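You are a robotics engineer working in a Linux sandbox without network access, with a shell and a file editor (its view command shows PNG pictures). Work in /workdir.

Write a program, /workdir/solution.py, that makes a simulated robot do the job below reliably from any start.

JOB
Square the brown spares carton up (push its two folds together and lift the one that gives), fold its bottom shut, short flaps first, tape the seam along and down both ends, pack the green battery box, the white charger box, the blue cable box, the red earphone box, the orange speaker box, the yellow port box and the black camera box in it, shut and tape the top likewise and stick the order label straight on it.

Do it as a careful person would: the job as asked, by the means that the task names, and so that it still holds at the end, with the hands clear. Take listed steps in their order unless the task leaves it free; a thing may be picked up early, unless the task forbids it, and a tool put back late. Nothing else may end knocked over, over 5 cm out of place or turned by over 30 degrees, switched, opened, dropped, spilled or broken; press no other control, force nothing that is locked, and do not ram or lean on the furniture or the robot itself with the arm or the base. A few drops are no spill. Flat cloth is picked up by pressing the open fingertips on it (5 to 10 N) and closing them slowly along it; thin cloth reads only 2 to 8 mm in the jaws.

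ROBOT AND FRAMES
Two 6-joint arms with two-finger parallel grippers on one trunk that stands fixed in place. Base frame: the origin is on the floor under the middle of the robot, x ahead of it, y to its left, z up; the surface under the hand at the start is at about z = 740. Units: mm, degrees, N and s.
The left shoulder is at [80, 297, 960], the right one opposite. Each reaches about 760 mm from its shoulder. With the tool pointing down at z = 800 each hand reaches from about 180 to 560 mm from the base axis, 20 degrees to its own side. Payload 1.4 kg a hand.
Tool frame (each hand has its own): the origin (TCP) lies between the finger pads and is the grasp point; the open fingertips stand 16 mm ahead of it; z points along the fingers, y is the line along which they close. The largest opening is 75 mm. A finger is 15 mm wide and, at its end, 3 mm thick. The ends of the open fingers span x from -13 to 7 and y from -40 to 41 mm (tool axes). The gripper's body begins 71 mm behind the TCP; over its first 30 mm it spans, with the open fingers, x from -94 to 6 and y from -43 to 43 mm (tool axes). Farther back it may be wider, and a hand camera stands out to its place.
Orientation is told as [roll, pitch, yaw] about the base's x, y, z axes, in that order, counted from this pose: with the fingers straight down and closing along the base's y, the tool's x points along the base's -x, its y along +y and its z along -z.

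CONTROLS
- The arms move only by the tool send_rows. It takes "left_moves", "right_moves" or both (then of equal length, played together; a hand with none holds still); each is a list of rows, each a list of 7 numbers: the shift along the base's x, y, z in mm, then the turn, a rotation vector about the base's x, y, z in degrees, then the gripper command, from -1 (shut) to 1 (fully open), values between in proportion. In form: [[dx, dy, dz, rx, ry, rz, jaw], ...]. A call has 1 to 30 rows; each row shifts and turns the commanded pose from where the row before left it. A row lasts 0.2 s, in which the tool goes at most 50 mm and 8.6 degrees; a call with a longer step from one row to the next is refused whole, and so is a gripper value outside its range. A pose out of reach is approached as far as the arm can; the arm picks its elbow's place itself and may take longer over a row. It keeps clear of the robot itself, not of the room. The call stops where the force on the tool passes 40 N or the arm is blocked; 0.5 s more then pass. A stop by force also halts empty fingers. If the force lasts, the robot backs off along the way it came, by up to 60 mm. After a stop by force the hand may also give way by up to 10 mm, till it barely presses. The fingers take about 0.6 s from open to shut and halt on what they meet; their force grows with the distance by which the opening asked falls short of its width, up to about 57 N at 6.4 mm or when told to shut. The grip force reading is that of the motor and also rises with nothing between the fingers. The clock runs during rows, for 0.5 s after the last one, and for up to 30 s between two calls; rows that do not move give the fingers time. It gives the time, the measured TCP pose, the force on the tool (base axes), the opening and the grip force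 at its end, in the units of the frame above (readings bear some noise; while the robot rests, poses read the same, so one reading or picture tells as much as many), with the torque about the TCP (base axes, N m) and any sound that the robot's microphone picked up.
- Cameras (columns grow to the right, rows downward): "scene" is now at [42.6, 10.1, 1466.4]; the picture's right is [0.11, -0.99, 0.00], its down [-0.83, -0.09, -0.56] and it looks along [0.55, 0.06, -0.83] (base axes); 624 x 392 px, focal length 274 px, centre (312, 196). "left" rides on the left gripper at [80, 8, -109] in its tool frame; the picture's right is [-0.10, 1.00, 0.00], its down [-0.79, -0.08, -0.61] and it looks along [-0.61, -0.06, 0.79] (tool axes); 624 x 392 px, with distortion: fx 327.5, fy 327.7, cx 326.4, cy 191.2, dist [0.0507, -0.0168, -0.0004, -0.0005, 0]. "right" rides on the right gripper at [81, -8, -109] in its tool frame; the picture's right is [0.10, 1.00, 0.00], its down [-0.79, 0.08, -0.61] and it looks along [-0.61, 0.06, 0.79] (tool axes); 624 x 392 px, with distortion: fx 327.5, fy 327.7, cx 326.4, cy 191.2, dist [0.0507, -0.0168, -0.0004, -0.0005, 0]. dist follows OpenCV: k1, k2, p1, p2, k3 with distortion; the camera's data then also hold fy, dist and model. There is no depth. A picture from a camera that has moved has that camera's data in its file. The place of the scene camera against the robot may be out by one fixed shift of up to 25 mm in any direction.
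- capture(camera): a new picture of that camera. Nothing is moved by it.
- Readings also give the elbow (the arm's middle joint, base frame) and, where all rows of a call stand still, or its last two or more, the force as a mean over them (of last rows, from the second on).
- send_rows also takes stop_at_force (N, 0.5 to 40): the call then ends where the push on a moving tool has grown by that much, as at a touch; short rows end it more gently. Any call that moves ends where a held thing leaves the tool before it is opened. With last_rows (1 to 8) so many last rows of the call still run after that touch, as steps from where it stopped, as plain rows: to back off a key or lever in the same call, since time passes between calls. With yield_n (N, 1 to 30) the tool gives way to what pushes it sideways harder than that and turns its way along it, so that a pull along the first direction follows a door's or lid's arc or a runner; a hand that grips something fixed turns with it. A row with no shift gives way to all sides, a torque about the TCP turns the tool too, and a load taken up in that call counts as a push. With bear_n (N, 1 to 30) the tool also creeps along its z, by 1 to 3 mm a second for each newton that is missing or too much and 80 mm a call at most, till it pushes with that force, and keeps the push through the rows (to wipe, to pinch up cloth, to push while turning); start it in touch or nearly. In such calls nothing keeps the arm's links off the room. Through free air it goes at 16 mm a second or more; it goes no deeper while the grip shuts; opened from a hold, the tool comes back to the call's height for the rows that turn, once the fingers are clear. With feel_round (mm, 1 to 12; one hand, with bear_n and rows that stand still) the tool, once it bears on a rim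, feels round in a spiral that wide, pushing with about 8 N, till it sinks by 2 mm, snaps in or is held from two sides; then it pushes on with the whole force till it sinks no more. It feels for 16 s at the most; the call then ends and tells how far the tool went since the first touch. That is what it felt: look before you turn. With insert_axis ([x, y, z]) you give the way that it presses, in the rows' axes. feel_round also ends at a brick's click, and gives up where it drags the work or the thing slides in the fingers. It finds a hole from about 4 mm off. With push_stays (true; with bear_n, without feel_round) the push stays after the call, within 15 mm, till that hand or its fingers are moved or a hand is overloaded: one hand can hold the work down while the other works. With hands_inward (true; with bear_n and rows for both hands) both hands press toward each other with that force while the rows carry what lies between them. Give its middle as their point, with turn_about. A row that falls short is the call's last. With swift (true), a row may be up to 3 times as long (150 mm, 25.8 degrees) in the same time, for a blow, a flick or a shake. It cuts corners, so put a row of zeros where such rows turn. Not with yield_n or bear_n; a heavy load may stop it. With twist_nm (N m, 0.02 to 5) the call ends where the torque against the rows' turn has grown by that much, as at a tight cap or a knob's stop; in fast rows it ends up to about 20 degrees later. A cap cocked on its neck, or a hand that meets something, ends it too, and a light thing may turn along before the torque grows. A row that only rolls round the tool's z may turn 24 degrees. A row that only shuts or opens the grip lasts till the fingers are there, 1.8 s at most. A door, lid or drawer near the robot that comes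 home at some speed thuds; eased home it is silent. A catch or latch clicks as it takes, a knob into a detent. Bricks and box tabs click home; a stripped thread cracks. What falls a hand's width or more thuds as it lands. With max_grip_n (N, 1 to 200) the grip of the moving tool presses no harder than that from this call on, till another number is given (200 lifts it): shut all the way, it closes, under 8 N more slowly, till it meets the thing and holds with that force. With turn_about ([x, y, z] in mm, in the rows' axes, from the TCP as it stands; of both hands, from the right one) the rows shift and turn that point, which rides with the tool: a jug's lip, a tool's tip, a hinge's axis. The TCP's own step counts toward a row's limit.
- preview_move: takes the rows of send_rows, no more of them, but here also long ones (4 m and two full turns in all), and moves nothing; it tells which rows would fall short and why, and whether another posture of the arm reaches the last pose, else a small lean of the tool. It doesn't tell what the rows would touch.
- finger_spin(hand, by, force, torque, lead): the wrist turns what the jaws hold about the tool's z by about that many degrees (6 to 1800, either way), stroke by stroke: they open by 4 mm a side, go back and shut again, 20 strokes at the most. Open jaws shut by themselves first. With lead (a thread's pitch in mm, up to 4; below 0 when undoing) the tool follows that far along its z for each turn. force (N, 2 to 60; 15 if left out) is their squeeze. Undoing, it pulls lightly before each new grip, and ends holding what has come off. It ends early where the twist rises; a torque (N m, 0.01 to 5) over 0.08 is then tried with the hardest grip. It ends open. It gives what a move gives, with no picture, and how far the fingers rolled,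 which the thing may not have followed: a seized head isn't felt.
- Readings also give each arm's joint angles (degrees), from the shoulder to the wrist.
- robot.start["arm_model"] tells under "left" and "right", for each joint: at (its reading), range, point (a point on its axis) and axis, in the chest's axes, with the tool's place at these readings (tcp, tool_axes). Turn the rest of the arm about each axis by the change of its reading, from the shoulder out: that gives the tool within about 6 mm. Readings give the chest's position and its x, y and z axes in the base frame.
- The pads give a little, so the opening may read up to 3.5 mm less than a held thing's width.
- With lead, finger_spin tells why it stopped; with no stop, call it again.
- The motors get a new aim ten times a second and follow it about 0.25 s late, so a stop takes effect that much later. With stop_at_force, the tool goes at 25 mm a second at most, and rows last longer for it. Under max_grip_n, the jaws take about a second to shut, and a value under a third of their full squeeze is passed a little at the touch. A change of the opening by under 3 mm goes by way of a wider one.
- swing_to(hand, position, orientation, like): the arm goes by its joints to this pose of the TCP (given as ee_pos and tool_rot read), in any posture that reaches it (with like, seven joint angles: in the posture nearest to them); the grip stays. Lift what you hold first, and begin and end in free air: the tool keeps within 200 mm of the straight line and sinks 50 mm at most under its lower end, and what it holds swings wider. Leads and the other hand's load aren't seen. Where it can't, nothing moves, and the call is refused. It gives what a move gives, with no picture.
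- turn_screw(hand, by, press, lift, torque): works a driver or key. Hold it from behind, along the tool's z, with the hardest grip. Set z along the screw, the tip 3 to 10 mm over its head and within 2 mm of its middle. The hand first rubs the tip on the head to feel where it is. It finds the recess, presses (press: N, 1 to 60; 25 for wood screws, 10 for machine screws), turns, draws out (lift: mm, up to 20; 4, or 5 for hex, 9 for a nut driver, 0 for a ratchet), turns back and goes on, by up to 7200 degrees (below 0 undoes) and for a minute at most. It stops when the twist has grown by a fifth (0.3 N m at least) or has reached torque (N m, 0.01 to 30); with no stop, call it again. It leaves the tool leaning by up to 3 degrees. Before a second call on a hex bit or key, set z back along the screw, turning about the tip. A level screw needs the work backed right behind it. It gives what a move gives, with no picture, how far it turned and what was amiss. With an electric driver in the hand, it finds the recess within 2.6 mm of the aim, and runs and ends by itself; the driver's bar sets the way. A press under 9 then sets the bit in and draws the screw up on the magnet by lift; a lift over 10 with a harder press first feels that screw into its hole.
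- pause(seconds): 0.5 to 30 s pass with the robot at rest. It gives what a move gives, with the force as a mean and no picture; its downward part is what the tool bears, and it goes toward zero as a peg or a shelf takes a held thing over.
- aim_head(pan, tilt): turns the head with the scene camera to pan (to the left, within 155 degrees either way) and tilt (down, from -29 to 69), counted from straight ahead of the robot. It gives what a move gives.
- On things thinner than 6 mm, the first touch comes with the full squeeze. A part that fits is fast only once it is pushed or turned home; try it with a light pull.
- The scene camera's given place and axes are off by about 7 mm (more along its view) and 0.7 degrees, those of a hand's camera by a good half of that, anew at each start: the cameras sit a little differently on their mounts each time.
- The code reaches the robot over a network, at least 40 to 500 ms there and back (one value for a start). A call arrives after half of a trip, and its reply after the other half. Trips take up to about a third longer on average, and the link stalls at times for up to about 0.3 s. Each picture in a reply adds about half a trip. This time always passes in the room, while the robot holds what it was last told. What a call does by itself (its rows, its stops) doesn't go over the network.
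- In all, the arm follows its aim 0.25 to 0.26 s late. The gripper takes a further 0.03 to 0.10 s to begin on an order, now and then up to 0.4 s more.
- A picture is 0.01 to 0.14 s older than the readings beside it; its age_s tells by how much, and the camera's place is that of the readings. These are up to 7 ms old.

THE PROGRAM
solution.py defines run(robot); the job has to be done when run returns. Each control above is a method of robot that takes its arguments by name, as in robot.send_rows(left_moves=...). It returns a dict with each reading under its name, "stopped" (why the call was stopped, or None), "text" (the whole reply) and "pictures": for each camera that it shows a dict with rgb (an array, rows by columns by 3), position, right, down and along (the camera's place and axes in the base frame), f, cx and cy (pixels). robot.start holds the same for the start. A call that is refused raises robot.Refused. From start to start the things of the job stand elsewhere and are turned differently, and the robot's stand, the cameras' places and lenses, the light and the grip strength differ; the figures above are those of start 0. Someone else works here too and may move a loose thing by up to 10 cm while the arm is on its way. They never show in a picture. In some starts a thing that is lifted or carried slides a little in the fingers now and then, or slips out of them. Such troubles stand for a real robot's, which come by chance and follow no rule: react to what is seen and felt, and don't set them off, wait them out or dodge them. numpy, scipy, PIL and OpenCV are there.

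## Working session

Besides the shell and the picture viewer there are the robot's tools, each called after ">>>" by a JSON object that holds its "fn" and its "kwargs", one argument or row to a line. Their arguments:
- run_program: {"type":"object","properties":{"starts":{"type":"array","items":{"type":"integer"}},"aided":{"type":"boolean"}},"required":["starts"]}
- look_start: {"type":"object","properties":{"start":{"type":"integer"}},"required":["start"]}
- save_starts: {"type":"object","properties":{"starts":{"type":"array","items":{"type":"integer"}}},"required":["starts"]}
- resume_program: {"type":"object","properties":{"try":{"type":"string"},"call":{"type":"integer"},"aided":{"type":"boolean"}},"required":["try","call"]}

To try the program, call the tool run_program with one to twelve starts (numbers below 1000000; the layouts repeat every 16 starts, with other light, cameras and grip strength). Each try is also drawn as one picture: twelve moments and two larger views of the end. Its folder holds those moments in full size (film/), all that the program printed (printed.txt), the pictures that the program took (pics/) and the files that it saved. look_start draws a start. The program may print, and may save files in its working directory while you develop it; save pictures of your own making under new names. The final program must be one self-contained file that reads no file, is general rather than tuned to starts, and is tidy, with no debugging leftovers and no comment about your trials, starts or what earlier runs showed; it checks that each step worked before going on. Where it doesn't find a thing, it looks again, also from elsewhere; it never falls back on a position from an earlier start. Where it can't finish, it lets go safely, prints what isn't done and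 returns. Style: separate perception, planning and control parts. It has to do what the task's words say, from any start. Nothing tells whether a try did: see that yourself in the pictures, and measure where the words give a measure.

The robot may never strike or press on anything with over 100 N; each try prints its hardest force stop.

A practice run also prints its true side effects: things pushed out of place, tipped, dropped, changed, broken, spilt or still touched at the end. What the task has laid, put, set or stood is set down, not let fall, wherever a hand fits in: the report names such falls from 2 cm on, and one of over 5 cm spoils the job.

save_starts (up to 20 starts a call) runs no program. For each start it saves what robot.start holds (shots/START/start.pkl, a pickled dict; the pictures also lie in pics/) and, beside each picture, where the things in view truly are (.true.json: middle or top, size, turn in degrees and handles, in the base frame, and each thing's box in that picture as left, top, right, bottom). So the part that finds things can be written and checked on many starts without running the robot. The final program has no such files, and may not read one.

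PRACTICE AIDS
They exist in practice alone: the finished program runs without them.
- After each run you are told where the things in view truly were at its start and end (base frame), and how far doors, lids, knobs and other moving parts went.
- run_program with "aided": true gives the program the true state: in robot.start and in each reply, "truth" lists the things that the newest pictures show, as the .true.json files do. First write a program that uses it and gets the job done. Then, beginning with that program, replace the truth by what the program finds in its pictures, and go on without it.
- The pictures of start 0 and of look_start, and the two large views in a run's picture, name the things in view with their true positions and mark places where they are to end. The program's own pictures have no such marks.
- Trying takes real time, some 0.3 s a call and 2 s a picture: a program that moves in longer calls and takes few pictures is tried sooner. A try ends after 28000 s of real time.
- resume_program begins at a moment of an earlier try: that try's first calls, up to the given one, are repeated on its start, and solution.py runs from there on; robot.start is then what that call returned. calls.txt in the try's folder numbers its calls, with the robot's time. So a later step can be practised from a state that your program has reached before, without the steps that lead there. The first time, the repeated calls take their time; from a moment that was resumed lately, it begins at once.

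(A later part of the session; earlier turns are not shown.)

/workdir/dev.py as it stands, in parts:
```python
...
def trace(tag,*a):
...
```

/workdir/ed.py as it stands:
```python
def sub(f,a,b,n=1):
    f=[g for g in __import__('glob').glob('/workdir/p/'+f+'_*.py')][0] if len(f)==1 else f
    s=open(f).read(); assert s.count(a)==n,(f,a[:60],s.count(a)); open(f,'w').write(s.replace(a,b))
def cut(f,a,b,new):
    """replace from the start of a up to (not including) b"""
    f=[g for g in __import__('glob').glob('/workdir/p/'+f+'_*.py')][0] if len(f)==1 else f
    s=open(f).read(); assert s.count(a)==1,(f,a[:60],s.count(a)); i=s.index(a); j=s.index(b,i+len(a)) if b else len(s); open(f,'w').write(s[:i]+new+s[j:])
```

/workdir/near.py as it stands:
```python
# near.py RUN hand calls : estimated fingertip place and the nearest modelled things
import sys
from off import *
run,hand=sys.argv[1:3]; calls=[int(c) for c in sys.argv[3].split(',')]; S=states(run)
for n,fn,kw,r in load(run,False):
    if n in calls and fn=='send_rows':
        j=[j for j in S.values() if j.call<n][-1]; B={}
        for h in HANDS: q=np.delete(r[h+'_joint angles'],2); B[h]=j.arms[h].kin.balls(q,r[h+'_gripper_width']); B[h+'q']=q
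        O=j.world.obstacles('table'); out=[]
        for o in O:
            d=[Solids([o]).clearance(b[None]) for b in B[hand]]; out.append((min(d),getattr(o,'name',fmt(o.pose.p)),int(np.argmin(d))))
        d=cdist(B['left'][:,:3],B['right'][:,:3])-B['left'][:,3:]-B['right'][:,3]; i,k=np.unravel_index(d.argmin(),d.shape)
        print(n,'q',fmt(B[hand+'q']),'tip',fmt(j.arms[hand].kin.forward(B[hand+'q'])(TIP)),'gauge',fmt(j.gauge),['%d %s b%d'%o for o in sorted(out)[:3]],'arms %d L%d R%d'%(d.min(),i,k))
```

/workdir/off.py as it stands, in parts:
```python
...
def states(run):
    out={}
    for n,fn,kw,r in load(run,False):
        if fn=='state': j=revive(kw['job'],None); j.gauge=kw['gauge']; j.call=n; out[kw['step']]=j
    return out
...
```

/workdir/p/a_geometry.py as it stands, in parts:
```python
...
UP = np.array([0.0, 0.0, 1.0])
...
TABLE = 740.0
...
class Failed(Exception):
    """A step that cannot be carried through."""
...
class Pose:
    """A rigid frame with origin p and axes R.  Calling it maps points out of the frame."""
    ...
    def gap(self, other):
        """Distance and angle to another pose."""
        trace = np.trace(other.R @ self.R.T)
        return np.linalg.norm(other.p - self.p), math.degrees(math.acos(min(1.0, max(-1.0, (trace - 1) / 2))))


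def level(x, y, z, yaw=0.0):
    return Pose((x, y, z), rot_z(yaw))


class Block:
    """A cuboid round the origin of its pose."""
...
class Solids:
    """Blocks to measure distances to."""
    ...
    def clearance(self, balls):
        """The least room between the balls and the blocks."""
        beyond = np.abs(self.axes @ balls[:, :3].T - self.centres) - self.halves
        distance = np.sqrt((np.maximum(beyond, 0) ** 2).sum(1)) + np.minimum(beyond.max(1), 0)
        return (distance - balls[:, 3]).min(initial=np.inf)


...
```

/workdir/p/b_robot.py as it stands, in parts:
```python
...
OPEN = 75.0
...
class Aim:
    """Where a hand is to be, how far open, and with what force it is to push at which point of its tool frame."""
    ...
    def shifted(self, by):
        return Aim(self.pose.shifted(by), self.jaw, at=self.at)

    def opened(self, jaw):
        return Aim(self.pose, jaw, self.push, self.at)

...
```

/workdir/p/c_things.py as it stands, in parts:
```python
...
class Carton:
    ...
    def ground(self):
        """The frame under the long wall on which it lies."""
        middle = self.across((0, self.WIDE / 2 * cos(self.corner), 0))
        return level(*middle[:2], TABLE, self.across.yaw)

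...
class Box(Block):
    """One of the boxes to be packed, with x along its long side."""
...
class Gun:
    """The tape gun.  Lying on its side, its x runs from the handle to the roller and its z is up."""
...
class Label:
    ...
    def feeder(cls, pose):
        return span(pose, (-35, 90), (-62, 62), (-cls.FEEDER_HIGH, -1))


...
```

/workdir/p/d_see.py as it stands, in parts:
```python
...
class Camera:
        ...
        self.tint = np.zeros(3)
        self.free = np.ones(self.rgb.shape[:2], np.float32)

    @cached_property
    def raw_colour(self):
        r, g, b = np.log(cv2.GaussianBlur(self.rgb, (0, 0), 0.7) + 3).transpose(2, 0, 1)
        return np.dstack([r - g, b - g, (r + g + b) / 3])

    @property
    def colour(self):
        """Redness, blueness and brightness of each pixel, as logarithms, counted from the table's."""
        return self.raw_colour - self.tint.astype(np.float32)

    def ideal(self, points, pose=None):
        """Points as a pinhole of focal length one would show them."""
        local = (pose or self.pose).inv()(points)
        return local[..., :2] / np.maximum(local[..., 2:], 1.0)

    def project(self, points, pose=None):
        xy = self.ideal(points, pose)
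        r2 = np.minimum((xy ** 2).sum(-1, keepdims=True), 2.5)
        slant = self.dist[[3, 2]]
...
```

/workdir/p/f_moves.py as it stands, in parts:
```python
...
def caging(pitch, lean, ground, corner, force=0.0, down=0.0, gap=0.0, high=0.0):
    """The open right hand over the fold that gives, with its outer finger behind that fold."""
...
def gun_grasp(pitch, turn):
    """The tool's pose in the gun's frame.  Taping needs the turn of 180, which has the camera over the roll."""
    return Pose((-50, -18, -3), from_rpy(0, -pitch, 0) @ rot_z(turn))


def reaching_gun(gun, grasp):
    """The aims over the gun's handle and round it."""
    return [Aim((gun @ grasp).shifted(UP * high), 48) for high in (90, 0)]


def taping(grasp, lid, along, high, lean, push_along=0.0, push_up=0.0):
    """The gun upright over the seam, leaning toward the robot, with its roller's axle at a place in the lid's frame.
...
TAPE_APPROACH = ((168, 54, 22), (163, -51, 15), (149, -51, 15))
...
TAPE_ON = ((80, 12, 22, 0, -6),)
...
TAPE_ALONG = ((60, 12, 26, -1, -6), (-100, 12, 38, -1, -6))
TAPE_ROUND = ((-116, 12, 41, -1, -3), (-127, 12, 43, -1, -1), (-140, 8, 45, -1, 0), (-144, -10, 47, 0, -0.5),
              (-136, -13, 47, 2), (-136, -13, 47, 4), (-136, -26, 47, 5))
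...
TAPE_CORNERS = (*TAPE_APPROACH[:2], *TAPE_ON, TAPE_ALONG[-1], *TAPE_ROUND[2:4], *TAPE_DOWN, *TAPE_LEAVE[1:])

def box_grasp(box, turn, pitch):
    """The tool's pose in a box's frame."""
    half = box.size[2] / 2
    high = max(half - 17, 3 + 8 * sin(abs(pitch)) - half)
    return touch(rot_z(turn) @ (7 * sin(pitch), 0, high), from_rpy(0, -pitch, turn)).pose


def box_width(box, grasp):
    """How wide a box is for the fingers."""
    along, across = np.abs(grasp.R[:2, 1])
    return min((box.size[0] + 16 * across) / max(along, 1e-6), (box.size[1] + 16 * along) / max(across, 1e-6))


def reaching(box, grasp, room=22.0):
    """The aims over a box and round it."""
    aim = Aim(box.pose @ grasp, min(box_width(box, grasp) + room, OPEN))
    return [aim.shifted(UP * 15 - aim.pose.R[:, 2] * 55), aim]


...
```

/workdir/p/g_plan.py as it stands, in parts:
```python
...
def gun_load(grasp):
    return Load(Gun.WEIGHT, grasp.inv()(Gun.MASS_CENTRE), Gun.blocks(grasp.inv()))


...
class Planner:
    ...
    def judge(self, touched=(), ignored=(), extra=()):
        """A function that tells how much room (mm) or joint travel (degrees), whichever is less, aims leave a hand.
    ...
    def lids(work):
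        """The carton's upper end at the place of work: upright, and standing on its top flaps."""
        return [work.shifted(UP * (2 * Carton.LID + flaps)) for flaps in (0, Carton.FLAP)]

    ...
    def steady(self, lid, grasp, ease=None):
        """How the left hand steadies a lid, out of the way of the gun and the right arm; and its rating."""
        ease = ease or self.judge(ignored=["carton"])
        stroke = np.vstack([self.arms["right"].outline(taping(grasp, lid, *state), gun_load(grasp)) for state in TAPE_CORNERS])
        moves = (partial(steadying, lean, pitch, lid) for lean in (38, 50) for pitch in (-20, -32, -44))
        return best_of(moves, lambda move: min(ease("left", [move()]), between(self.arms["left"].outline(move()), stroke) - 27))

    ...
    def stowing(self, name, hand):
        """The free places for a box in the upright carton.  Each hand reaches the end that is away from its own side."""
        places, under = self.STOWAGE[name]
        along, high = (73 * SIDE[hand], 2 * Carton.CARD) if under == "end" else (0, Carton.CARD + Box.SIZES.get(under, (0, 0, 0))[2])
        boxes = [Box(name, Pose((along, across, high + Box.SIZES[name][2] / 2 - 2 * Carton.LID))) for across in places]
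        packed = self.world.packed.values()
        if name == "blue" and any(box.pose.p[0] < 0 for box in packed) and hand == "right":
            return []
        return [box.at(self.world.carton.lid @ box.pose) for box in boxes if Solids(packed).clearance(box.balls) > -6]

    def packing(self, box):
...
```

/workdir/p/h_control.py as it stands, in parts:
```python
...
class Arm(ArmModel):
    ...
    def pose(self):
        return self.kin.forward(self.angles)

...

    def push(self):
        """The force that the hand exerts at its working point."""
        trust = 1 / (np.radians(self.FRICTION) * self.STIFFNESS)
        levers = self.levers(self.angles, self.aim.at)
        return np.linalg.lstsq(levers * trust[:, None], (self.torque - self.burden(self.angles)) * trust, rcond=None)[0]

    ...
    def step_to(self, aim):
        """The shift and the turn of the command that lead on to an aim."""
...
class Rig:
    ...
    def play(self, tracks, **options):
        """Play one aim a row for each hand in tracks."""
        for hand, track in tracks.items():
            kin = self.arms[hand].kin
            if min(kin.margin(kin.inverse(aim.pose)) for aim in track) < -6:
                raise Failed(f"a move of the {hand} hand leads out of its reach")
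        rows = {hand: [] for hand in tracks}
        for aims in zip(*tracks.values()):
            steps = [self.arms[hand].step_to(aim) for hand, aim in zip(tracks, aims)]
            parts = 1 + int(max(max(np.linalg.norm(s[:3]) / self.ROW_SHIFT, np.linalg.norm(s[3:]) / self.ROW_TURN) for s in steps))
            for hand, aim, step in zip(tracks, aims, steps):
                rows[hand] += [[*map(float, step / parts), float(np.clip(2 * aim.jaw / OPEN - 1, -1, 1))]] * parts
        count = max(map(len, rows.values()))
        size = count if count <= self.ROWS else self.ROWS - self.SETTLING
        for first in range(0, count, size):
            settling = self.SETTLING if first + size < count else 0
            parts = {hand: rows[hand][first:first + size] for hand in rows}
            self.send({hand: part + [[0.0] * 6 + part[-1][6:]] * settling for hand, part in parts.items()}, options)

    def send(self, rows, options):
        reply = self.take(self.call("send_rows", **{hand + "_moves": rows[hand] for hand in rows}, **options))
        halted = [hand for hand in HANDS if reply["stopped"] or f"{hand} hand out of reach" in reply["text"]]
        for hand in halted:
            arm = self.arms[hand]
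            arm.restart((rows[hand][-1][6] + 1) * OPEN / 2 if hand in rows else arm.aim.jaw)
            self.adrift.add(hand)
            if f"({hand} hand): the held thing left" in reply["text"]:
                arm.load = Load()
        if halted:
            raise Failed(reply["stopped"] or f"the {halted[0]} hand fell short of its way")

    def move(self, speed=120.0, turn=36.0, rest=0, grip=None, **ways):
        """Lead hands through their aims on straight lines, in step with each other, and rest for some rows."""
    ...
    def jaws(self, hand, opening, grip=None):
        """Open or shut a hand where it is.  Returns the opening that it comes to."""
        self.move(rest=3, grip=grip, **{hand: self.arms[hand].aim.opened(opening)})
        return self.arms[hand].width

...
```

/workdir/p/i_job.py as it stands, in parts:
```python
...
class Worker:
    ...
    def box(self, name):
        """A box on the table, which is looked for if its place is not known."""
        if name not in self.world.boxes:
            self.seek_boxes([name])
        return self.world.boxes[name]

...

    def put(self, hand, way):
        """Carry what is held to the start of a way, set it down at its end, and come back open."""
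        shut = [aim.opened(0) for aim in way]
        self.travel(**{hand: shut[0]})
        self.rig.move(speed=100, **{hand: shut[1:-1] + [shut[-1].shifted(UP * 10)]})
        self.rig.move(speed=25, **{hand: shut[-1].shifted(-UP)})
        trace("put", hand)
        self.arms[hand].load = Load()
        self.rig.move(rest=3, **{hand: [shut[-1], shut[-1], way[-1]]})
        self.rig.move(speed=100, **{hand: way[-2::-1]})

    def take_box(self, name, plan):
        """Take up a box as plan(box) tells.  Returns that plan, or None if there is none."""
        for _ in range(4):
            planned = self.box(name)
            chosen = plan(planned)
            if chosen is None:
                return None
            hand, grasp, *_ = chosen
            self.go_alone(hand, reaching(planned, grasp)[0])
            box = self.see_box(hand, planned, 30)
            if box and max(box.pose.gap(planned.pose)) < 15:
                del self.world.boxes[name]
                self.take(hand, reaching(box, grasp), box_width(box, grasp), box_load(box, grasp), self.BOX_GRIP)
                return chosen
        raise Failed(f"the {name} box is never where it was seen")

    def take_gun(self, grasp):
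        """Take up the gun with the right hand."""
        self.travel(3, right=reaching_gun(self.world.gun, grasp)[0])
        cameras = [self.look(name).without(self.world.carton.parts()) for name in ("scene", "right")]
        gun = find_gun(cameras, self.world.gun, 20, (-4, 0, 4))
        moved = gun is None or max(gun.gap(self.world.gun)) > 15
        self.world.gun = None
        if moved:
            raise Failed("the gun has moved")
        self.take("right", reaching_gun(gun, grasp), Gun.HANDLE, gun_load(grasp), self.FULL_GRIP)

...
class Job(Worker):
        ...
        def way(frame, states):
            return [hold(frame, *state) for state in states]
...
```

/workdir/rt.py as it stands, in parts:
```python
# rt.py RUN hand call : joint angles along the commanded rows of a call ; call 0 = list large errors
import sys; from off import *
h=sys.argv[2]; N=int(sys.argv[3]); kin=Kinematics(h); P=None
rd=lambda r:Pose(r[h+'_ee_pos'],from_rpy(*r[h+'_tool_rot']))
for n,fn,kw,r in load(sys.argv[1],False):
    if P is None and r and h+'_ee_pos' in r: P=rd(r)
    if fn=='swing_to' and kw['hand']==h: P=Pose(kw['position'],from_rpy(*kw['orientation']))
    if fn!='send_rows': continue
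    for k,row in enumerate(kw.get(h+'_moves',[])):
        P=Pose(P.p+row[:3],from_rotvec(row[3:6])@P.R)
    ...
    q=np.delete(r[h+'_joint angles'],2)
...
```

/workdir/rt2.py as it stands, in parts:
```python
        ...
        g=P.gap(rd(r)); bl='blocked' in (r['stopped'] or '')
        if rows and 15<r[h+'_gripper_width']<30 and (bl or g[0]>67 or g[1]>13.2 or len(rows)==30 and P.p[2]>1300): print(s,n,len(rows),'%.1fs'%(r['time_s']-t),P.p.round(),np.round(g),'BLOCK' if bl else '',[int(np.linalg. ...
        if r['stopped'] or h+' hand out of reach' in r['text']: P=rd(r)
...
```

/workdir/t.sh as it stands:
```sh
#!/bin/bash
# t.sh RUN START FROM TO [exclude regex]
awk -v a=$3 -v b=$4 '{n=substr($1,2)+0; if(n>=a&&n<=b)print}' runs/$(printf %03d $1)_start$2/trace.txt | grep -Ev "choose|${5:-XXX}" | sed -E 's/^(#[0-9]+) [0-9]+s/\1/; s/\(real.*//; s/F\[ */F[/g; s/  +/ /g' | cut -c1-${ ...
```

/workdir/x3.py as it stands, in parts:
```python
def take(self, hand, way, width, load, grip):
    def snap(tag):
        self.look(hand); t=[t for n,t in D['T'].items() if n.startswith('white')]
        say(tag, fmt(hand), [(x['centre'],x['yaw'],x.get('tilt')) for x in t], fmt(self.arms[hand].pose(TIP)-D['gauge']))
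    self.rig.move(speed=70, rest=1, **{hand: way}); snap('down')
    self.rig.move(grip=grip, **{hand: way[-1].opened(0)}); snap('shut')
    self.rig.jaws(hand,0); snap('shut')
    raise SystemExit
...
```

```bash
cd /workdir && sed -i "s/\[int(np.linalg.norm(x\[:3\])) for x in rows\[-5:\]\]/r[h+'_wrist_force'],r.get(h+'_mean force'),r[h+'_moment'],np.round(np.delete(r[h+'_joint angles'],2))/; s/g\[0\]>67 or g\[1\]>13.2 or len(rows)==30 and P.p\[2\]>1300/P.p[2]>1400/" rt2.py && OMP_NUM_THREADS=1 python3 rt2.py | head -24
```

```text
35 157 30 6.9s [ 455. -112. 1420.] [68. 14.]  [-0.5, -2.3, -7.2] [-0.09, -0.62, -7.5] [0.12, 0.32, -0.05] [ 14.   6.  54.  30.  52. -31.]
37 174 30 7.2s [ 302. -144. 1566.] [81. 19.] BLOCK [-1.1, -1.3, -4.1] [0.13, -0.92, -7.23] [0.06, 0.11, -0.06] [ 17.  -7.  48.  25.  55. -32.]
37 175 2 1.5s [ 322. -140. 1540.] [61. 13.] BLOCK [-2.1, -0.5, -5.2] None [0.03, 0.14, -0.06] [ 17.  -6.  48.  26.  54. -31.]
37 177 6 2.3s [ 281. -176. 1545.] [57. 13.] BLOCK [-0.7, 1.0, -6.6] None [0.05, 0.15, -0.03] [  3.  -8.  43.  29.  41. -23.]
37 178 2 0.9s [ 302. -177. 1538.] [27.  8.]  [0.3, 1.0, -7.1] None [0.12, 0.46, -0.04] [  3.  -7.  41.  28.  41. -23.]
37 179 7 2.0s [ 265. -213. 1538.] [17.  4.]  [2.2, 1.5, 1.2] None [0.18, 0.29, -0.12] [-23. -12.  49.  -4.  23.   6.]
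39 150 30 6.7s [ 520. -141. 1411.] [72. 14.]  [2.2, 0.7, -3.5] [2.09, 0.44, -4.25] [0.09, 0.36, -0.07] [  9.  21.  36.  36.  53. -25.]
41 155 30 6.7s [ 467. -116. 1439.] [75. 14.]  [0.1, -0.3, -6.3] [0.15, -0.05, -6.18] [0.06, 0.39, -0.08] [ 15.   9.  51.  27.  56. -34.]
43 147 30 7.4s [ 566. -168. 1465.] [74. 15.] BLOCK [-0.6, 0.2, -1.4] [-3.35, -1.53, -6.46] [0.16, 0.07, 0.06] [ 17.  26.  29.  24.  91. -27.]
43 148 2 1.1s [ 563. -169. 1448.] [40.  6.]  [-4.4, -1.5, -8.1] None [0.16, 0.33, 0.08] [ 17.  26.  27.  23.  91. -27.]
43 150 7 2.1s [ 505. -186. 1468.] [51.  7.]  [6.9, 0.7, 5.2] None [0.2, 0.3, 0.09] [ 17.  15.  38.  24.  91. -27.]
44 142 30 6.6s [ 412. -175. 1456.] [60. 12.]  [1.2, -1.5, -5.9] [0.69, -0.88, -6.73] [0.09, 0.3, 0.0] [ 6. -1. 53. 32. 58. -6.]
45 135 30 7.2s [ 446. -110. 1451.] [84. 18.] BLOCK [0.3, 0.6, -2.6] [4.06, 0.47, 1.01] [0.08, 0.09, 0.01] [ 16.   5.  55.  28.  55. -36.]
45 136 2 1.0s [ 459. -111. 1420.] [45.  9.]  [-1.1, -0.5, -6.6] None [0.07, 0.36, -0.03] [ 16.   5.  55.  26.  55. -36.]
45 138 7 2.1s [ 412. -154. 1453.] [42.  6.]  [0.1, 0.8, -8.5] None [0.11, 0.17, -0.05] [  8.   3.  47.  31.  46. -36.]
45 168 30 6.6s [ 442. -110. 1452.] [61. 13.]  [4.8, 1.0, 3.4] [4.95, 1.16, 4.8] [0.09, 0.42, -0.06] [ 16.   4.  56.  23.  55. -38.]
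47 131 30 6.8s [ 427. -107. 1442.] [53. 12.]  [3.4, 0.8, 3.5] [5.0, 0.86, 3.49] [0.1, 0.43, -0.03] [ 16.   1.  58.  24.  51. -37.]
```

```bash
cd /workdir && W=170 ./t.sh 55 43 156 210 'choose|long'; W=170 ./t.sh 55 43 436 448 'choose|long'; echo; W=170 ./t.sh 55 36 145 170 'choose|long'; echo; W=170 ./t.sh 55 47 155 175 'choose'
```

```text
#166 carton 3 0.82 0.76 [411,-15,876] h-30 Z[0,0,-1] a88 f[90,90,55,54] TRUE e[-1,0,-1] r[0,0,0] a87 bb53 fb53 lb90 rb91
#167 gun 1 0.71 0.87 [467,-367,769]/50(?)
#170 gun 2 0.69 0.74 [467,-369,769]/51(e-3,5,0/1)
#172 took R(miss[-1,-3,1] F[-0. 0.6 -0. ] w21.6) 24
#176 put R(miss[3,1,3] F[-0.2 -0.3 -1.6] w21.6)
#180 gun 1 0.77 0.97 [412,-315,769]/81(e-3,6,0/1)
#180 taping 11 0.34 24 (38 -20)
#182 carton 1 0.79 0.84 [410,-15,876] h-29 Z[0,0,-1] a86 f[90,90,55,52] TRUE e[-2,-1,-1] r[0,0,0] a87 bb53 fb53 lb90 rb91
#189 held L(miss[3,-9,6] F[0.7 0.3 -12.8] w37.9)
#192 gun 2 0.66 0.72 [409,-317,769]/81(e-6,5,0/2)
#194 took R(miss[0,0,2] F[-0.1 0.6 -1.4] w21.9) 24
#195 route right -8
#198 stroke near r[141,-5,-61] F[0.2 -0.3 1.6] l[-44,16,6] F[1. 0.5 -13.4]
#199 stroke stuck r[141,0,-55] F[-5.6 -0.9 1.4] l[-45,17,6] F[4. 0.4 -13.2]
#200 !! heard: rip
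#201 !! heard: rip
#201 stroke up r[131,-2,10] F[0. 0.1 0.5] l[-44,15,6] F[1.2 0.6 -13.6]
#202 stroke over r[124,-4,10] F[0.1 0.6 0.1] l[-44,15,6] F[1.2 0.6 -13.6]
#203 stroke over r[118,-2,13] F[0.2 0.5 -0.1] l[-44,15,6] F[1.2 0.6 -13.6]
#204 stroke over r[113,0,13] F[-0. -0.1 0.5] l[-44,15,6] F[1.2 0.6 -13.6]
#205 !! heard: rip, rip
#205 stroke on r[91,2,15] F[-0.6 -0.2 -5.8] l[-44,16,6] F[1. 0.5 -13.4]
#208 !! heard: rip, rip, rip
#209 !! heard: snap, rip
#209 failed the tape has torn
#436 carton 3 0.86 0.61 [417,-9,792] h-31 Z[0,0,1] a89 f[90,90,90,90] TRUE e[-2,-1,0] r[0,0,0] a88 bt90 ft90 lt90 rt90
#438 taped (1.00 1.00 1.00)
#438 == 19 stick the label on 
#440 label 0.74 0.64 [647,-310,815]/-36(e0,0,0/0)
#440 label [25,-42,0] 22 4
#443 round label R(miss[1,1,7] F[-1.3 0.2 0.5] w26.0)
#447 carton 1 0.17 0.94 [396,-3,792] h-29 Z[0,0,1] a73 f[90,90,90,90] TRUE e[-23,6,0] r[0,0,2] a88 bt90 ft90 lt90
#447 failed the carton has moved

#147 !! heard: rip, rip, rip, rip
#148 !! heard: rip
#148 stroke round r[-132,13,-3] F[4.4 -1. -2.1] l[7,57,2] F[-3.4 1. -13.1]
#149 stroke down r[-121,27,6] F[4.5 -0.5 -8. ] l[8,57,2] F[-3.4 1.1 -13.1]
#153 stroke cut r[-79,23,9] F[2.2 1. -5.4] l[8,57,3] F[-3.3 1. -13.2]
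#156 route right -6
#157 !! heard: snap
#160 put R(miss[-1,-3,2] F[0.6 1.5 -2.1] w22.0)
#167 carton 3 0.87 0.53 [398,-49,876] h-22 Z[0,0,-1] a87 f[90,90,90,90] TRUE e[0,0,-1] r[0,0,0] a87 bb90 fb90 lb90 rb91
#169 taped (1.00 0.78 1.00)
#169 failed the tape does not cover the seam and both ends

#160 carton 3 0.85 0.68 [412,-26,876] h-26 Z[0,0,-1] a87 f[90,90,90,90] TRUE e[-1,1,-1] r[0,0,0] a87 bb90 fb90 lb90 rb91
#162 taped (1.00 1.00 1.00)
#162 == 8 stand the carton upright 
#165 carton 1 0.69 0.94 [427,-33,876] h-27 Z[0,0,-1] a78 f[90,90,90,90] TRUE e[14,-7,-1] r[0,0,-1] a87 bb90 fb90 lb90 rb91
#165 failed the carton has moved
#174 carton 3 0.85 0.60 [412,-24,876] h-27 Z[0,0,-1] a87 f[90,90,90,90] TRUE e[-1,3,-1] r[0,0,-1] a87 bb90 fb90 lb90 rb91
#175 gun 1 0.79 1.00 [456,-349,769]/93(?)
```

```bash
cd /workdir && for d in runs/05[15]_*; do awk -v d=${d#runs/0} '/taping/{c=1} c&&/carton 1/{s=$7$8;c=0} /stroke (along|round|down)/{s=s" "$5} /stroke round/{for(i=6;i<=NF;i++)if($i~/^l\[/)s=s" "$i} /snap/{s=s" SNAP"} s~/r\[/&&/carton 3/{print d,s,"->",$7$8; s=""}' $d/trace.txt; done | cut -c1-170
```

```text
51_start34  r[-107,2,12] r[-135,1,-22] l[10,59,5] r[-135,3,-51] SNAP -> [440,17,876]h-28
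51_start35  r[-107,7,12] r[-136,5,-21] l[8,57,4] r[-136,5,-50] SNAP -> [413,-22,876]h-26
51_start36  r[-110,7,10] r[-140,4,-22] l[11,55,4] r[-139,4,-53] SNAP -> [409,-20,876]h-30
51_start36  r[-106,3,10] r[-138,1,-28] l[11,56,2] r[-138,0,-47] SNAP -> [411,-22,792]h-31
51_start38  r[-106,6,13] r[-135,1,-22] l[8,58,5] r[-135,1,-53] SNAP -> [413,21,876]h-27
51_start42  r[-106,1,12] r[-136,0,-24] l[11,57,5] r[-137,-2,-56] SNAP -> [410,14,876]h-26
51_start42  SNAP r[-104,3,14] r[-137,-1,-25] l[7,58,4] r[-138,-1,-46] SNAP -> [412,24,792]h-27
51_start42  SNAP r[-107,4,13] r[-136,-2,-25] l[10,56,4] r[-135,-3,-46] SNAP -> [411,23,792]h-27
55_start34 [441,23,876]h-30 r[-107,4,11] r[-136,2,-23] l[9,61,5] r[-136,2,-54] SNAP -> [441,19,876]h-29
55_start35 [418,-18,876]h-26 r[-108,7,14] r[-137,4,-20] l[8,58,4] r[-136,2,-50] SNAP -> [416,-23,876]h-26
55_start36 [403,-46,876]h-23 r[-111,-2,6] r[-132,13,-3] l[7,57,2] r[-121,27,6] SNAP -> [398,-49,876]h-22
55_start36 [400,-51,876]h-22 r[-109,0,8] r[-134,12,-6] l[7,56,3] r[-136,2,-52] SNAP -> [399,-49,876]h-22
55_start37 [408,-19,876]h-26 r[-107,6,12] r[-138,2,-27] l[10,56,4] r[-138,0,-57] SNAP -> [410,-20,876]h-26
55_start39 [491,-23,876]h-31 r[-109,0,10] r[-139,5,-21] l[16,58,8] r[-139,4,-53] SNAP -> [486,-29,876]h-30
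55_start40 [412,24,876]h-26 r[-105,2,9] r[-136,1,-23] l[9,57,4] r[-136,1,-52] SNAP -> [411,21,876]h-26
55_start41 [437,-19,876]h-29 r[-110,7,11] r[-135,2,-23] l[11,58,5] r[-135,2,-54] SNAP -> [433,-21,876]h-28
55_start41 [434,-14,792]h-30 r[-106,3,9] r[-134,0,-24] l[10,61,3] r[-134,0,-45] SNAP -> [433,-14,792]h-30
55_start43 [410,-15,876]h-29 r[-106,8,16] SNAP SNAP -> [410,-16,876]h-29
55_start43 [416,-7,792]h-31 r[-113,2,9] r[-133,-3,-23] l[11,59,3] r[-133,-2,-44] SNAP -> [417,-9,792]h-31
55_start44 [421,-26,876]h-27 r[-108,4,10] r[-137,4,-21] l[11,56,3] r[-137,3,-50] SNAP -> [415,-29,876]h-26
55_start45 [423,-24,876]h-27 r[-110,4,9] r[-135,-1,-24] l[11,57,4] r[-135,-1,-57] SNAP -> [423,-27,876]h-26
55_start47 [417,-22,876]h-27 r[-110,4,13] r[-144,4,-27] l[11,59,4] r[-144,4,-54] SNAP -> [412,-26,876]h-26
```

```bash
cd /workdir && grep -h "taping\| work " runs/055_start36/trace.txt; W=150 ./t.sh 55 36 100 123 'choose|long'; for c in 146 147 148; do OMP_NUM_THREADS=1 python3 rt.py 55_36 right $c | tail -1; done;  OMP_NUM_THREADS=1 python3 rt.py 55_43 right 209 | tail -1; OMP_NUM_THREADS=1 python3 near.py 55_36 right 148 2>&1 | tail -3
```

```text
#34 77s work [408,-50,740] -23 2
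#34 77s == 2 clear the place of work (real 53 cpu 3)
#116 297s taping 26 0.34 24 (38 -20)
#183 441s taping 18 0.34 24 (38 -20)
#103 carton 3 0.78 0.60 [402,-46,876] h-23 Z[0,0,-1] a87 f[90,90,0,-1] TRUE e[0,-1,-1] r[0,0,0] a87 lb88 rb91
#103 == 7 shut and tape the bottom 
#106 gun 2 0.71 0.69 [396,-401,769]/5(e3,3,0/1)
#108 took R(miss[-5,-2,0] F[0.7 0.4 -0.2] w21.8) 24
#112 put R(miss[2,-2,2] F[-0.2 0.4 -0.6] w21.8)
#116 gun 1 0.63 0.88 [328,-381,769]/82(e-3,5,0/2)
#116 taping 26 0.34 24 (38 -20)
#118 carton 1 0.76 0.69 [403,-46,876] h-23 Z[0,0,-1] a88 f[90,90,-1,-1] TRUE e[1,-2,-1] r[0,0,0] a87 lb88 rb91
146 cmd [ 446.  -65. 1113.] [ 23.  -3. 102.  18.  57. -38.] at [ 22.  -2. 100.  16.  57. -39.] [13.  3.] None
147 cmd [ 231.   30. 1091.] [ 74. -24. 127.   7. 108. -32.] at [ 73. -25. 125.   8. 107. -35.] [19.  3.] None
148 cmd [ 211.   34. 1073.] [ 88. -18. 136. -12. 134. -50.] at [ 90. -18. 135. -12. 128. -45.] [31. 10.] None
209 cmd [ 216.   93. 1082.] [ 89.  -2. 122. -16. 141. -41.] at [ 91.  -2. 121. -15. 134. -33.] [36. 11.] None
148 q [90,-18,135,-12,128,-45] tip [188,71,1080] gauge [-6,4,0] ['51 [-64,0,1180] b58', '94 [364,-125,968] b62', '126 [59,-300,945] b94'] arms 130 L91 R8
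```

```bash
cd /workdir && for d in runs/05[15]_*; do awk '/stroke down/{n=substr($1,2)} n&&/snap/{printf "%d ",substr($1,2)-n; n=0}' $d/trace.txt; done; echo; grep -h "taped\|snap" runs/055_start43/trace.txt; cat > w36.py <<'E'
from off import *
j=states('55_36')[2]; P=j.planner; w=j.world
print(w.table.p,w.board.p,w.board.yaw,w.feeder.p)
ease=P.judge(ignored=["carton","gun",*Box.SIZES]); g=gun_grasp(20,180)
for lid in P.lids(level(420,-20,TABLE,-27)):
    print([round(ease('right',[taping(g,lid,*s)],gun_load(g))) for s in TAPE_CORNERS],P.steady(lid,g,ease)[1])
E
OMP_NUM_THREADS=1 python3 w36.py
```

```text
1 1 1 1 1 1 2 1 1 1 8 2 1 1 1 1 2 2 1 2 1 
#209 466s !! heard: snap, rip
#212 473s !! heard: snap
#230 509s taped (0.93 1.00 1.00)
#422 951s !! heard: snap
#438 992s taped (1.00 1.00 1.00)
[ 518.4 -128.3  740. ] [578.3 -47.6 740. ] -11.941563088949106 [ 624.8 -387.9  815. ]
[46, 1, 60, 40, 40, 38, 32, 31, 53] 24.265968691475457
[51, 36, 60, 56, 51, 48, 43, 49, 66] 24.265968691475415
```

```bash
cd /workdir && cat > e1.py <<'E'
from ed import *
# stowing
sub('g',"if Solids(packed).clearance(box.balls) > -6]","\n                if Solids(packed).clearance(Block(box.pose, box.size * (1, 1, 0)).balls) > -6]")
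sub('g',"for box in boxes \n","for box in boxes\n")
# reaching: halt just over the box
sub('f','''    """The aims over a box and round it."""
    aim = Aim(box.pose @ grasp, min(box_width(box, grasp) + room, OPEN))
    return [aim.shifted(UP * 15 - aim.pose.R[:, 2] * 55), aim]''','''    """The aims well over a box, just over it and round it."""
    aim = Aim(box.pose @ grasp, min(box_width(box, grasp) + room, OPEN))
    return [aim.shifted(UP * high - aim.pose.R[:, 2] * back) for high, back in ((15, 55), (12, 14), (0, 0))]''')
sub('f','''    """The aims over the gun's handle and round it."""
    return [Aim((gun @ grasp).shifted(UP * high), 48) for high in (90, 0)]''','''    """The aims well over the gun's handle, just over it and round it."""
    return [Aim((gun @ grasp).shifted(UP * high), 48) for high in (90, 38, 0)]''')
cut('i',"    def take(self, hand, way, width, load, grip):","    def put(self",'''    def take(self, hand, way, widths, load, grip):
        """Go down a way, grip a thing of one of the widths at its end, and lift it."""
        self.rig.move(speed=70, rest=2, **{hand: way[:-1]})
        trace("over", hand)
        self.rig.move(speed=25, rest=1, **{hand: way[-1]})
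        if np.abs(np.subtract(widths, self.rig.jaws(hand, 0.0, grip))).min() > 6:
            self.rig.jaws(hand, way[-1].jaw)
            raise Failed(f"the {hand} hand has missed its grasp")
        trace("took", hand, widths)
        self.arms[hand].load, self.taken_from[hand] = load, way
        self.rig.move(speed=90, **{hand: [way[-1].shifted(UP * 15).opened(0), way[0].opened(0)]})

''')
sub('i',"self.take(hand, reaching(box, grasp), box_width(box, grasp), box_load","self.take(hand, reaching(box, grasp), [box_width(box, grasp), *box.size[:2]], box_load")
sub('i',"reaching_gun(gun, grasp), Gun.HANDLE,","reaching_gun(gun, grasp), [Gun.HANDLE - 2],")
sub('i',"        self.rig.move(speed=100, **{hand: way[-2::-1]})","        self.rig.move(speed=40, **{hand: way[-2]})\n        self.rig.move(speed=100, **{hand: way[-3::-1]})")
# calls end where the strain is least
cut('h',"        rows = {hand: [] for hand in tracks}","    def send(self",'''        rows, strains = {hand: [] for hand in tracks}, []
        for aims in zip(*tracks.values()):
            steps = [self.arms[hand].step_to(aim) for hand, aim in zip(tracks, aims)]
            parts = 1 + int(max(max(np.linalg.norm(s[:3]) / self.ROW_SHIFT, np.linalg.norm(s[3:]) / self.ROW_TURN) for s in steps))
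            for hand, aim, step in zip(tracks, aims, steps):
                rows[hand] += [[*map(float, step / parts), float(np.clip(2 * aim.jaw / OPEN - 1, -1, 1))]] * parts
            strains += [max(self.arms[hand].strain for hand in tracks)] * parts
        ends = self.call_ends(strains)
        for first, last in zip([0] + ends, ends):
            settling = self.SETTLING if last < len(strains) else 0
            self.send({hand: rows[hand][first:last] + [[0.0] * 6 + rows[hand][last - 1][6:]] * settling for hand in rows}, options)

    def call_ends(self, strains):
        """After which rows the calls of a long move end: where no arm sags much, or the robot takes it to be blocked."""
        ends, count = [0], len(strains)
        while count - ends[-1] > self.ROWS:
            last = ends[-1] + self.ROWS - self.SETTLING
            ends.append(min(range(last, max(min(count - self.ROWS, last - 8), ends[-1] + 1) - 1, -1), key=lambda end: max(strains[end - 1], 25)))
        return ends[1:] + [count]

''')
sub('h',"    def push(self):",'''    @property
    def strain(self):
        """How far the command lies beyond the aim."""
        return self.command.gap(self.aim.pose)[0]

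    def push(self):''')
# tape: more lean on the near wall, and feeling for the edge
cut('f',"TAPE_ROUND = ","def box_grasp",'''TAPE_OUT = ((-116, 12, 43, -1, -3), (-127, 12, 47, -1, -1), (-140, 8, 50, -1, 0), (-144, -12, 52, 0, -0.5))
TAPE_IN = ((-136, -14, 52, 2), (-136, -14, 52, 4), (-136, -26, 52, 5), (-136, -54, 52, 5, -1))
TAPE_CUT = tuple((-136, -54, lean, 5) for lean in (43, 38, 33, 28))
TAPE_LEAVE = ((-138, -54, 30), (-160, -54, 25), (-165, 50, 25))
TAPE_CORNERS = (*TAPE_APPROACH[:2], *TAPE_ON, TAPE_ALONG[-1], *TAPE_OUT[2:], TAPE_IN[-1], *TAPE_LEAVE[1:])


''')
E
PYTHONPATH=. python3 e1.py; cat ed.py | head -30; cat > w36.py <<'E'
from off import *
for k in (36,34,39,35,37,40,41,43,44,45,47):
    j=states('55_%d'%k)[2]; P=j.planner; w=j.world
    ease=P.judge(ignored=["carton","gun",*Box.SIZES]); g=gun_grasp(20,180)
    print(k,j.work.p[:2].round(),*[[round(ease('right',[taping(g,lid,*s)],gun_load(g))) for s in TAPE_CORNERS[4:7]]+[round(P.steady(lid,g,ease)[1])] for lid in P.lids(j.work)])
E
OMP_NUM_THREADS=1 python3 w36.py
```

```text
def sub(f,a,b,n=1):
    f=[g for g in __import__('glob').glob('/workdir/p/'+f+'_*.py')][0] if len(f)==1 else f
    s=open(f).read(); assert s.count(a)==n,(f,a[:60],s.count(a)); open(f,'w').write(s.replace(a,b))
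def cut(f,a,b,new):
    """replace from the start of a up to (not including) b"""
    f=[g for g in __import__('glob').glob('/workdir/p/'+f+'_*.py')][0] if len(f)==1 else f
    s=open(f).read(); assert s.count(a)==1,(f,a[:60],s.count(a)); i=s.index(a); j=s.index(b,i+len(a)) if b else len(s); open(f,'w').write(s[:i]+new+s[j:])
36 [408. -50.] [28, 25, 19, 24] [42, 31, 30, 24]
34 [439.  20.] [45, 43, 30, 24] [45, 43, 44, 14]
39 [493. -20.] [47, 45, 33, 25] [54, 52, 49, 14]
35 [420. -20.] [38, 36, 30, 24] [46, 41, 41, 24]
37 [420. -20.] [39, 37, 30, 24] [43, 41, 42, 24]
40 [420.  20.] [46, 38, 30, 24] [46, 38, 44, 24]
41 [436. -20.] [42, 40, 30, 24] [45, 43, 44, 20]
43 [420. -10.] [41, 39, 30, 24] [41, 39, 40, 21]
44 [420. -20.] [38, 36, 30, 24] [46, 40, 41, 24]
45 [428. -20.] [41, 39, 30, 24] [43, 41, 42, 24]
47 [420. -20.] [38, 36, 30, 24] [46, 43, 41, 24]
```

```bash
cd /workdir && cat x2.py; W=170 ./t.sh 55 46 62 125 'choose|box|gun|shift|put|took' | cut -c1-190
```

```text
def after(job):
    rig=job.rig
    def th():
        job.look('scene'); T=D['T']; return np.mean([180-T[n]['now'] if 'back' in n else T[n]['now'] for n in ('carton back wall','carton left wall','carton right wall') if n in T])
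    V=[('base',from_rpy(-20,-25,0),0,0,0,None),('level45',from_rpy(-45,0,25),0,0,0,None),('level32',from_rpy(-32,0,35),0,0,0,None),
       ('cageL',from_rpy(-24,-25,0),48,1,0,None),('leanR38',from_rpy(-20,-25,0),0,0,0,'lean'),('edgeR',from_rpy(-45,0,25),0,0,0,'edge'),('r24',from_rpy(-24,-25,0),0,0,0,None),('base',from_rpy(-20,-25,0),0,0,0,None)]
    for name,RL,jaw,finger,_,right in V:
        (first,last,brace0,cage0),rating=job.planner.squaring(job.world.carton.ground,Box.SIZES)
        def brace(ground,corner,force=0.,gap=0.,high=0.):
            a=bracing(0,ground,corner,force,gap-5*finger,high); return touch(a.pose(TIP),ground.R@RL,a.push,jaw,finger)
        def cage(ground,*s):
            a=cage0(ground,*s)
            if right=='lean': return touch(a.pose(a.at),ground.R@from_rpy(38,-20,0),a.push,30,-1)
            if right=='edge': return touch(a.pose(a.at)-ground.R[:,1]*5,ground.R@from_rpy(40,0,-25),a.push)
            return a
        def squeeze(*states,rest=2): rig.move(speed=50,turn=20,rest=rest,left=[brace(first,c,f) for c,f in states],right=[cage(first,c,f) for c,f in states])
        out=[]
        try:
            job.travel(2,left=brace(first,2,0,8,50),right=cage(first,2,0,0,12,60))
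            rig.move(speed=80,left=brace(first,2,0,7,12),right=cage(first,2,0,0,12,10)); rig.move(speed=30,left=brace(first,2,0,5),right=cage(first,2,0,0,12))
            out=['%.1f'%th()]
            squeeze((2,3),(2,3),(2,6),(2,6),(13,8))
            for f in (11,14,16,18,20,22,24,26,28):
                squeeze((13,f)); t=th()
                if t>4: break
                A=job.arms.values(); out[1:]=['last shut %d th%.1f'%(f,t),'F '+' '.join('%.0f'%abs(a.push()@first.R[:,1]) for a in A),'lag '+' '.join('%d'%a.command.gap(a.read_pose)[0] for a in A),'tilt %.1f'%(57*true_carton(D['T']).pose.R[2,0])]
            out.append('-> %.1f'%t)
            squeeze((12,6),(2,4),(2,0)); rig.move(left=brace(first,2,0,14),right=cage(first,2,0,0,14)); rig.move(left=brace(first,2,0,12,50),right=cage(first,2,0,0,12,60))
        except Failed as e: out.append(str(e)[:40]); job.withdraw()
        say(name,*out,loud=True)
        job.see_carton()
#70 == 3 square the carton up 
#73 slid L(miss[-6,-1,-5] F[0.3 2.4 -3.1] w5.0)
#78 carton 3 0.92 0.79 [385,-49,747] h-88 Z[1,0,0] a2 f[0,0,0,0] TRUE e[1,2,0] r[0,0,0] a2 
#81 slid L(miss[-3,0,-5] F[-0.1 2.3 -2.7] w7.1)
#86 carton 3 0.92 0.78 [385,-43,747] h-88 Z[1,0,0] a2 f[0,0,0,0] TRUE e[1,2,0] r[0,0,0] a2 
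#86 squaring (-10) (-42 18) [-12,0,0] 7
#88 carton 1 0.84 0.90 [383,-46,747] h-88 Z[1,0,0] a2 f[0,0,0,0] TRUE e[0,0,0] r[0,0,0] a2 
#90 down L(miss[-3,3,1] F[0.5 -1.2 -3.4] w0.0) R(miss[-5,-1,-1] F[2.1 0.8 -2.7] w47.9)
#91 !! stopped in row 3 (right hand): the force on the tool passed its limit at 40 N (the readings are from after the stop); the commanded pose is now the measured one
#91 failed stopped in row 3 (right hand): the force on the tool passed its limit at 40 N (the readings are from after the stop); the commanded pose is now the measured on
#101 carton 3 0.92 0.79 [385,-42,747] h-88 Z[1,0,0] a2 f[0,0,0,0] TRUE e[1,3,0] r[0,0,0] a2 
#102 squaring (-10) (-42 18) [-12,0,0] 7
#104 carton 1 0.84 0.94 [384,-44,747] h-88 Z[1,0,0] a2 f[0,0,0,0] TRUE e[0,0,0] r[0,0,0] a2 
#106 down L(miss[-4,5,1] F[0.5 -1.8 -4.9] w0.0) R(miss[-4,-1,-1] F[2.4 0.9 -4. ] w48.2)
#107 !! stopped in row 4 (right hand): the force on the tool passed its limit at 40 N (the readings are from after the stop); the commanded pose is now the measured one
#107 failed stopped in row 4 (right hand): the force on the tool passed its limit at 40 N (the readings are from after the stop); the commanded pose is now the measured o
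#117 carton 3 0.92 0.74 [385,-40,747] h-88 Z[1,0,0] a2 f[0,0,0,0] TRUE e[1,3,0] r[0,0,0] a2 
#118 squaring (-10) (-42 18) [-12,0,0] 9
#120 carton 1 0.84 1.00 [384,-43,747] h-89 Z[1,0,0] a2 f[0,0,0,0] TRUE e[1,0,0] r[0,0,0] a2 
#122 down L(miss[-3,5,1] F[0.4 -1.6 -3.9] w0.1) R(miss[-4,0,-1] F[0.1 0. 0. ] w48.0)
#123 squeezed L(miss[-3,7,1] F[0.6 -8.1 -4.3] w0.1) R(miss[-6,8,-1] F[0.1 4.5 -0.5] w48.2)
#124 squeezed L(miss[-3,6,0] F[0.8 -7.2 -2.3] w0.1) R(miss[9,14,17] F[2.4 5.1 -6.9] w48.7)
#125 squeezed L(miss[-4,5,0] F[0.8 -6.5 -3.1] w0.1) R(miss[7,12,13] F[1.1 3.7 -5.3] w48.2)
```

```bash
cd /workdir && grep -h " squaring " runs/05[15]_*/trace.txt | cut -d' ' -f4- | sort | uniq -c | sort -rn | head -20; cat > w36.py <<'E'
from off import *
j=states('55_46')[3]; P=j.planner; w=j.world
print(w.gun.p,w.gun.yaw,w.carton.ground.p,w.table.p,w.board.p,{n:b.pose.p[:2].round().tolist() for n,b in w.boxes.items()})
for aside in (0,35,65,95):
  first=w.carton.ground@Pose((0,aside,0)); last=first@Pose((0,-np.clip(first.p[1]+20,0,70),0))
  for ig in ([],['gun']):
    ease=P.judge(ignored=["carton",*ig,*Box.SIZES])
    print(aside,ig,*[[round(ease('right',[a])) for a in (caging(*c, first, 2, 0, 0, 12), caging(*c, first, 60),caging(*c, last, 95), caging(*c, last, 140))] for c in ((-20,24),(-32,24),(-42,18))])
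E
OMP_NUM_THREADS=1 python3 w36.py
```

```text
      4 (-10) (-20 18) [0,0,0] 10
      3 (-10) (-42 18) [-12,0,0] 7
      2 (-25) (-20 24) [25,0,0] 15
      2 (-25) (-20 24) [0,0,0] 27
      2 (-25) (-20 24) [0,0,0] 22
      1 (-25) (-20 24) [25,0,0] 18
      1 (-25) (-20 24) [0,0,0] 19
      1 (-25) (-20 24) [0,0,0] 18
      1 (-10) (-42 18) [-12,0,0] 9
      1 (-10) (-42 18) [-12,0,0] 8
      1 (-10) (-42 18) [-12,0,0] 5
      1 (-10) (-42 18) [-12,0,0] 11
      1 (-10) (-32 24) [0,0,0] 12
      1 (-10) (-32 18) [0,0,0] 12
      1 (-10) (-20 18) [25,0,0] 9
      1 (-10) (-20 18) [0,0,0] 14
      1 (-10) (-20 18) [0,0,0] 11
[ 400.1 -353.3  769. ] 6.169533505184688 [382.3  26.5 740. ] [525.8 -84.  740. ] [646.5 -53.7 740. ] {'red': [271.0, 231.0], 'orange': [582.0, 136.0], 'white': [524.0, 246.0], 'black': [521.0, 341.0], 'yellow': [412.0, -493.0], 'green': [408.0, 342.0], 'blue': [419.0, 254.0]}
0 [] [-10, 54, 54, 58] [-8, 41, 47, 58] [-5, 30, 36, 47]
0 ['gun'] [44, 54, 54, 58] [31, 41, 47, 58] [19, 30, 36, 47]
35 [] [8, 56, 55, 58] [10, 42, 48, 61] [18, 32, 37, 46]
35 ['gun'] [42, 56, 55, 58] [29, 42, 48, 61] [19, 32, 37, 46]
65 [] [34, 58, 56, 55] [29, 45, 50, 65] [20, 34, 40, 46]
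65 ['gun'] [42, 58, 56, 55] [29, 45, 50, 65] [20, 34, 40, 46]
95 [] [42, 60, 56, 53] [30, 48, 54, 64] [21, 38, 44, 45]
95 ['gun'] [42, 60, 56, 53] [30, 48, 54, 64] [21, 38, 44, 45]
```

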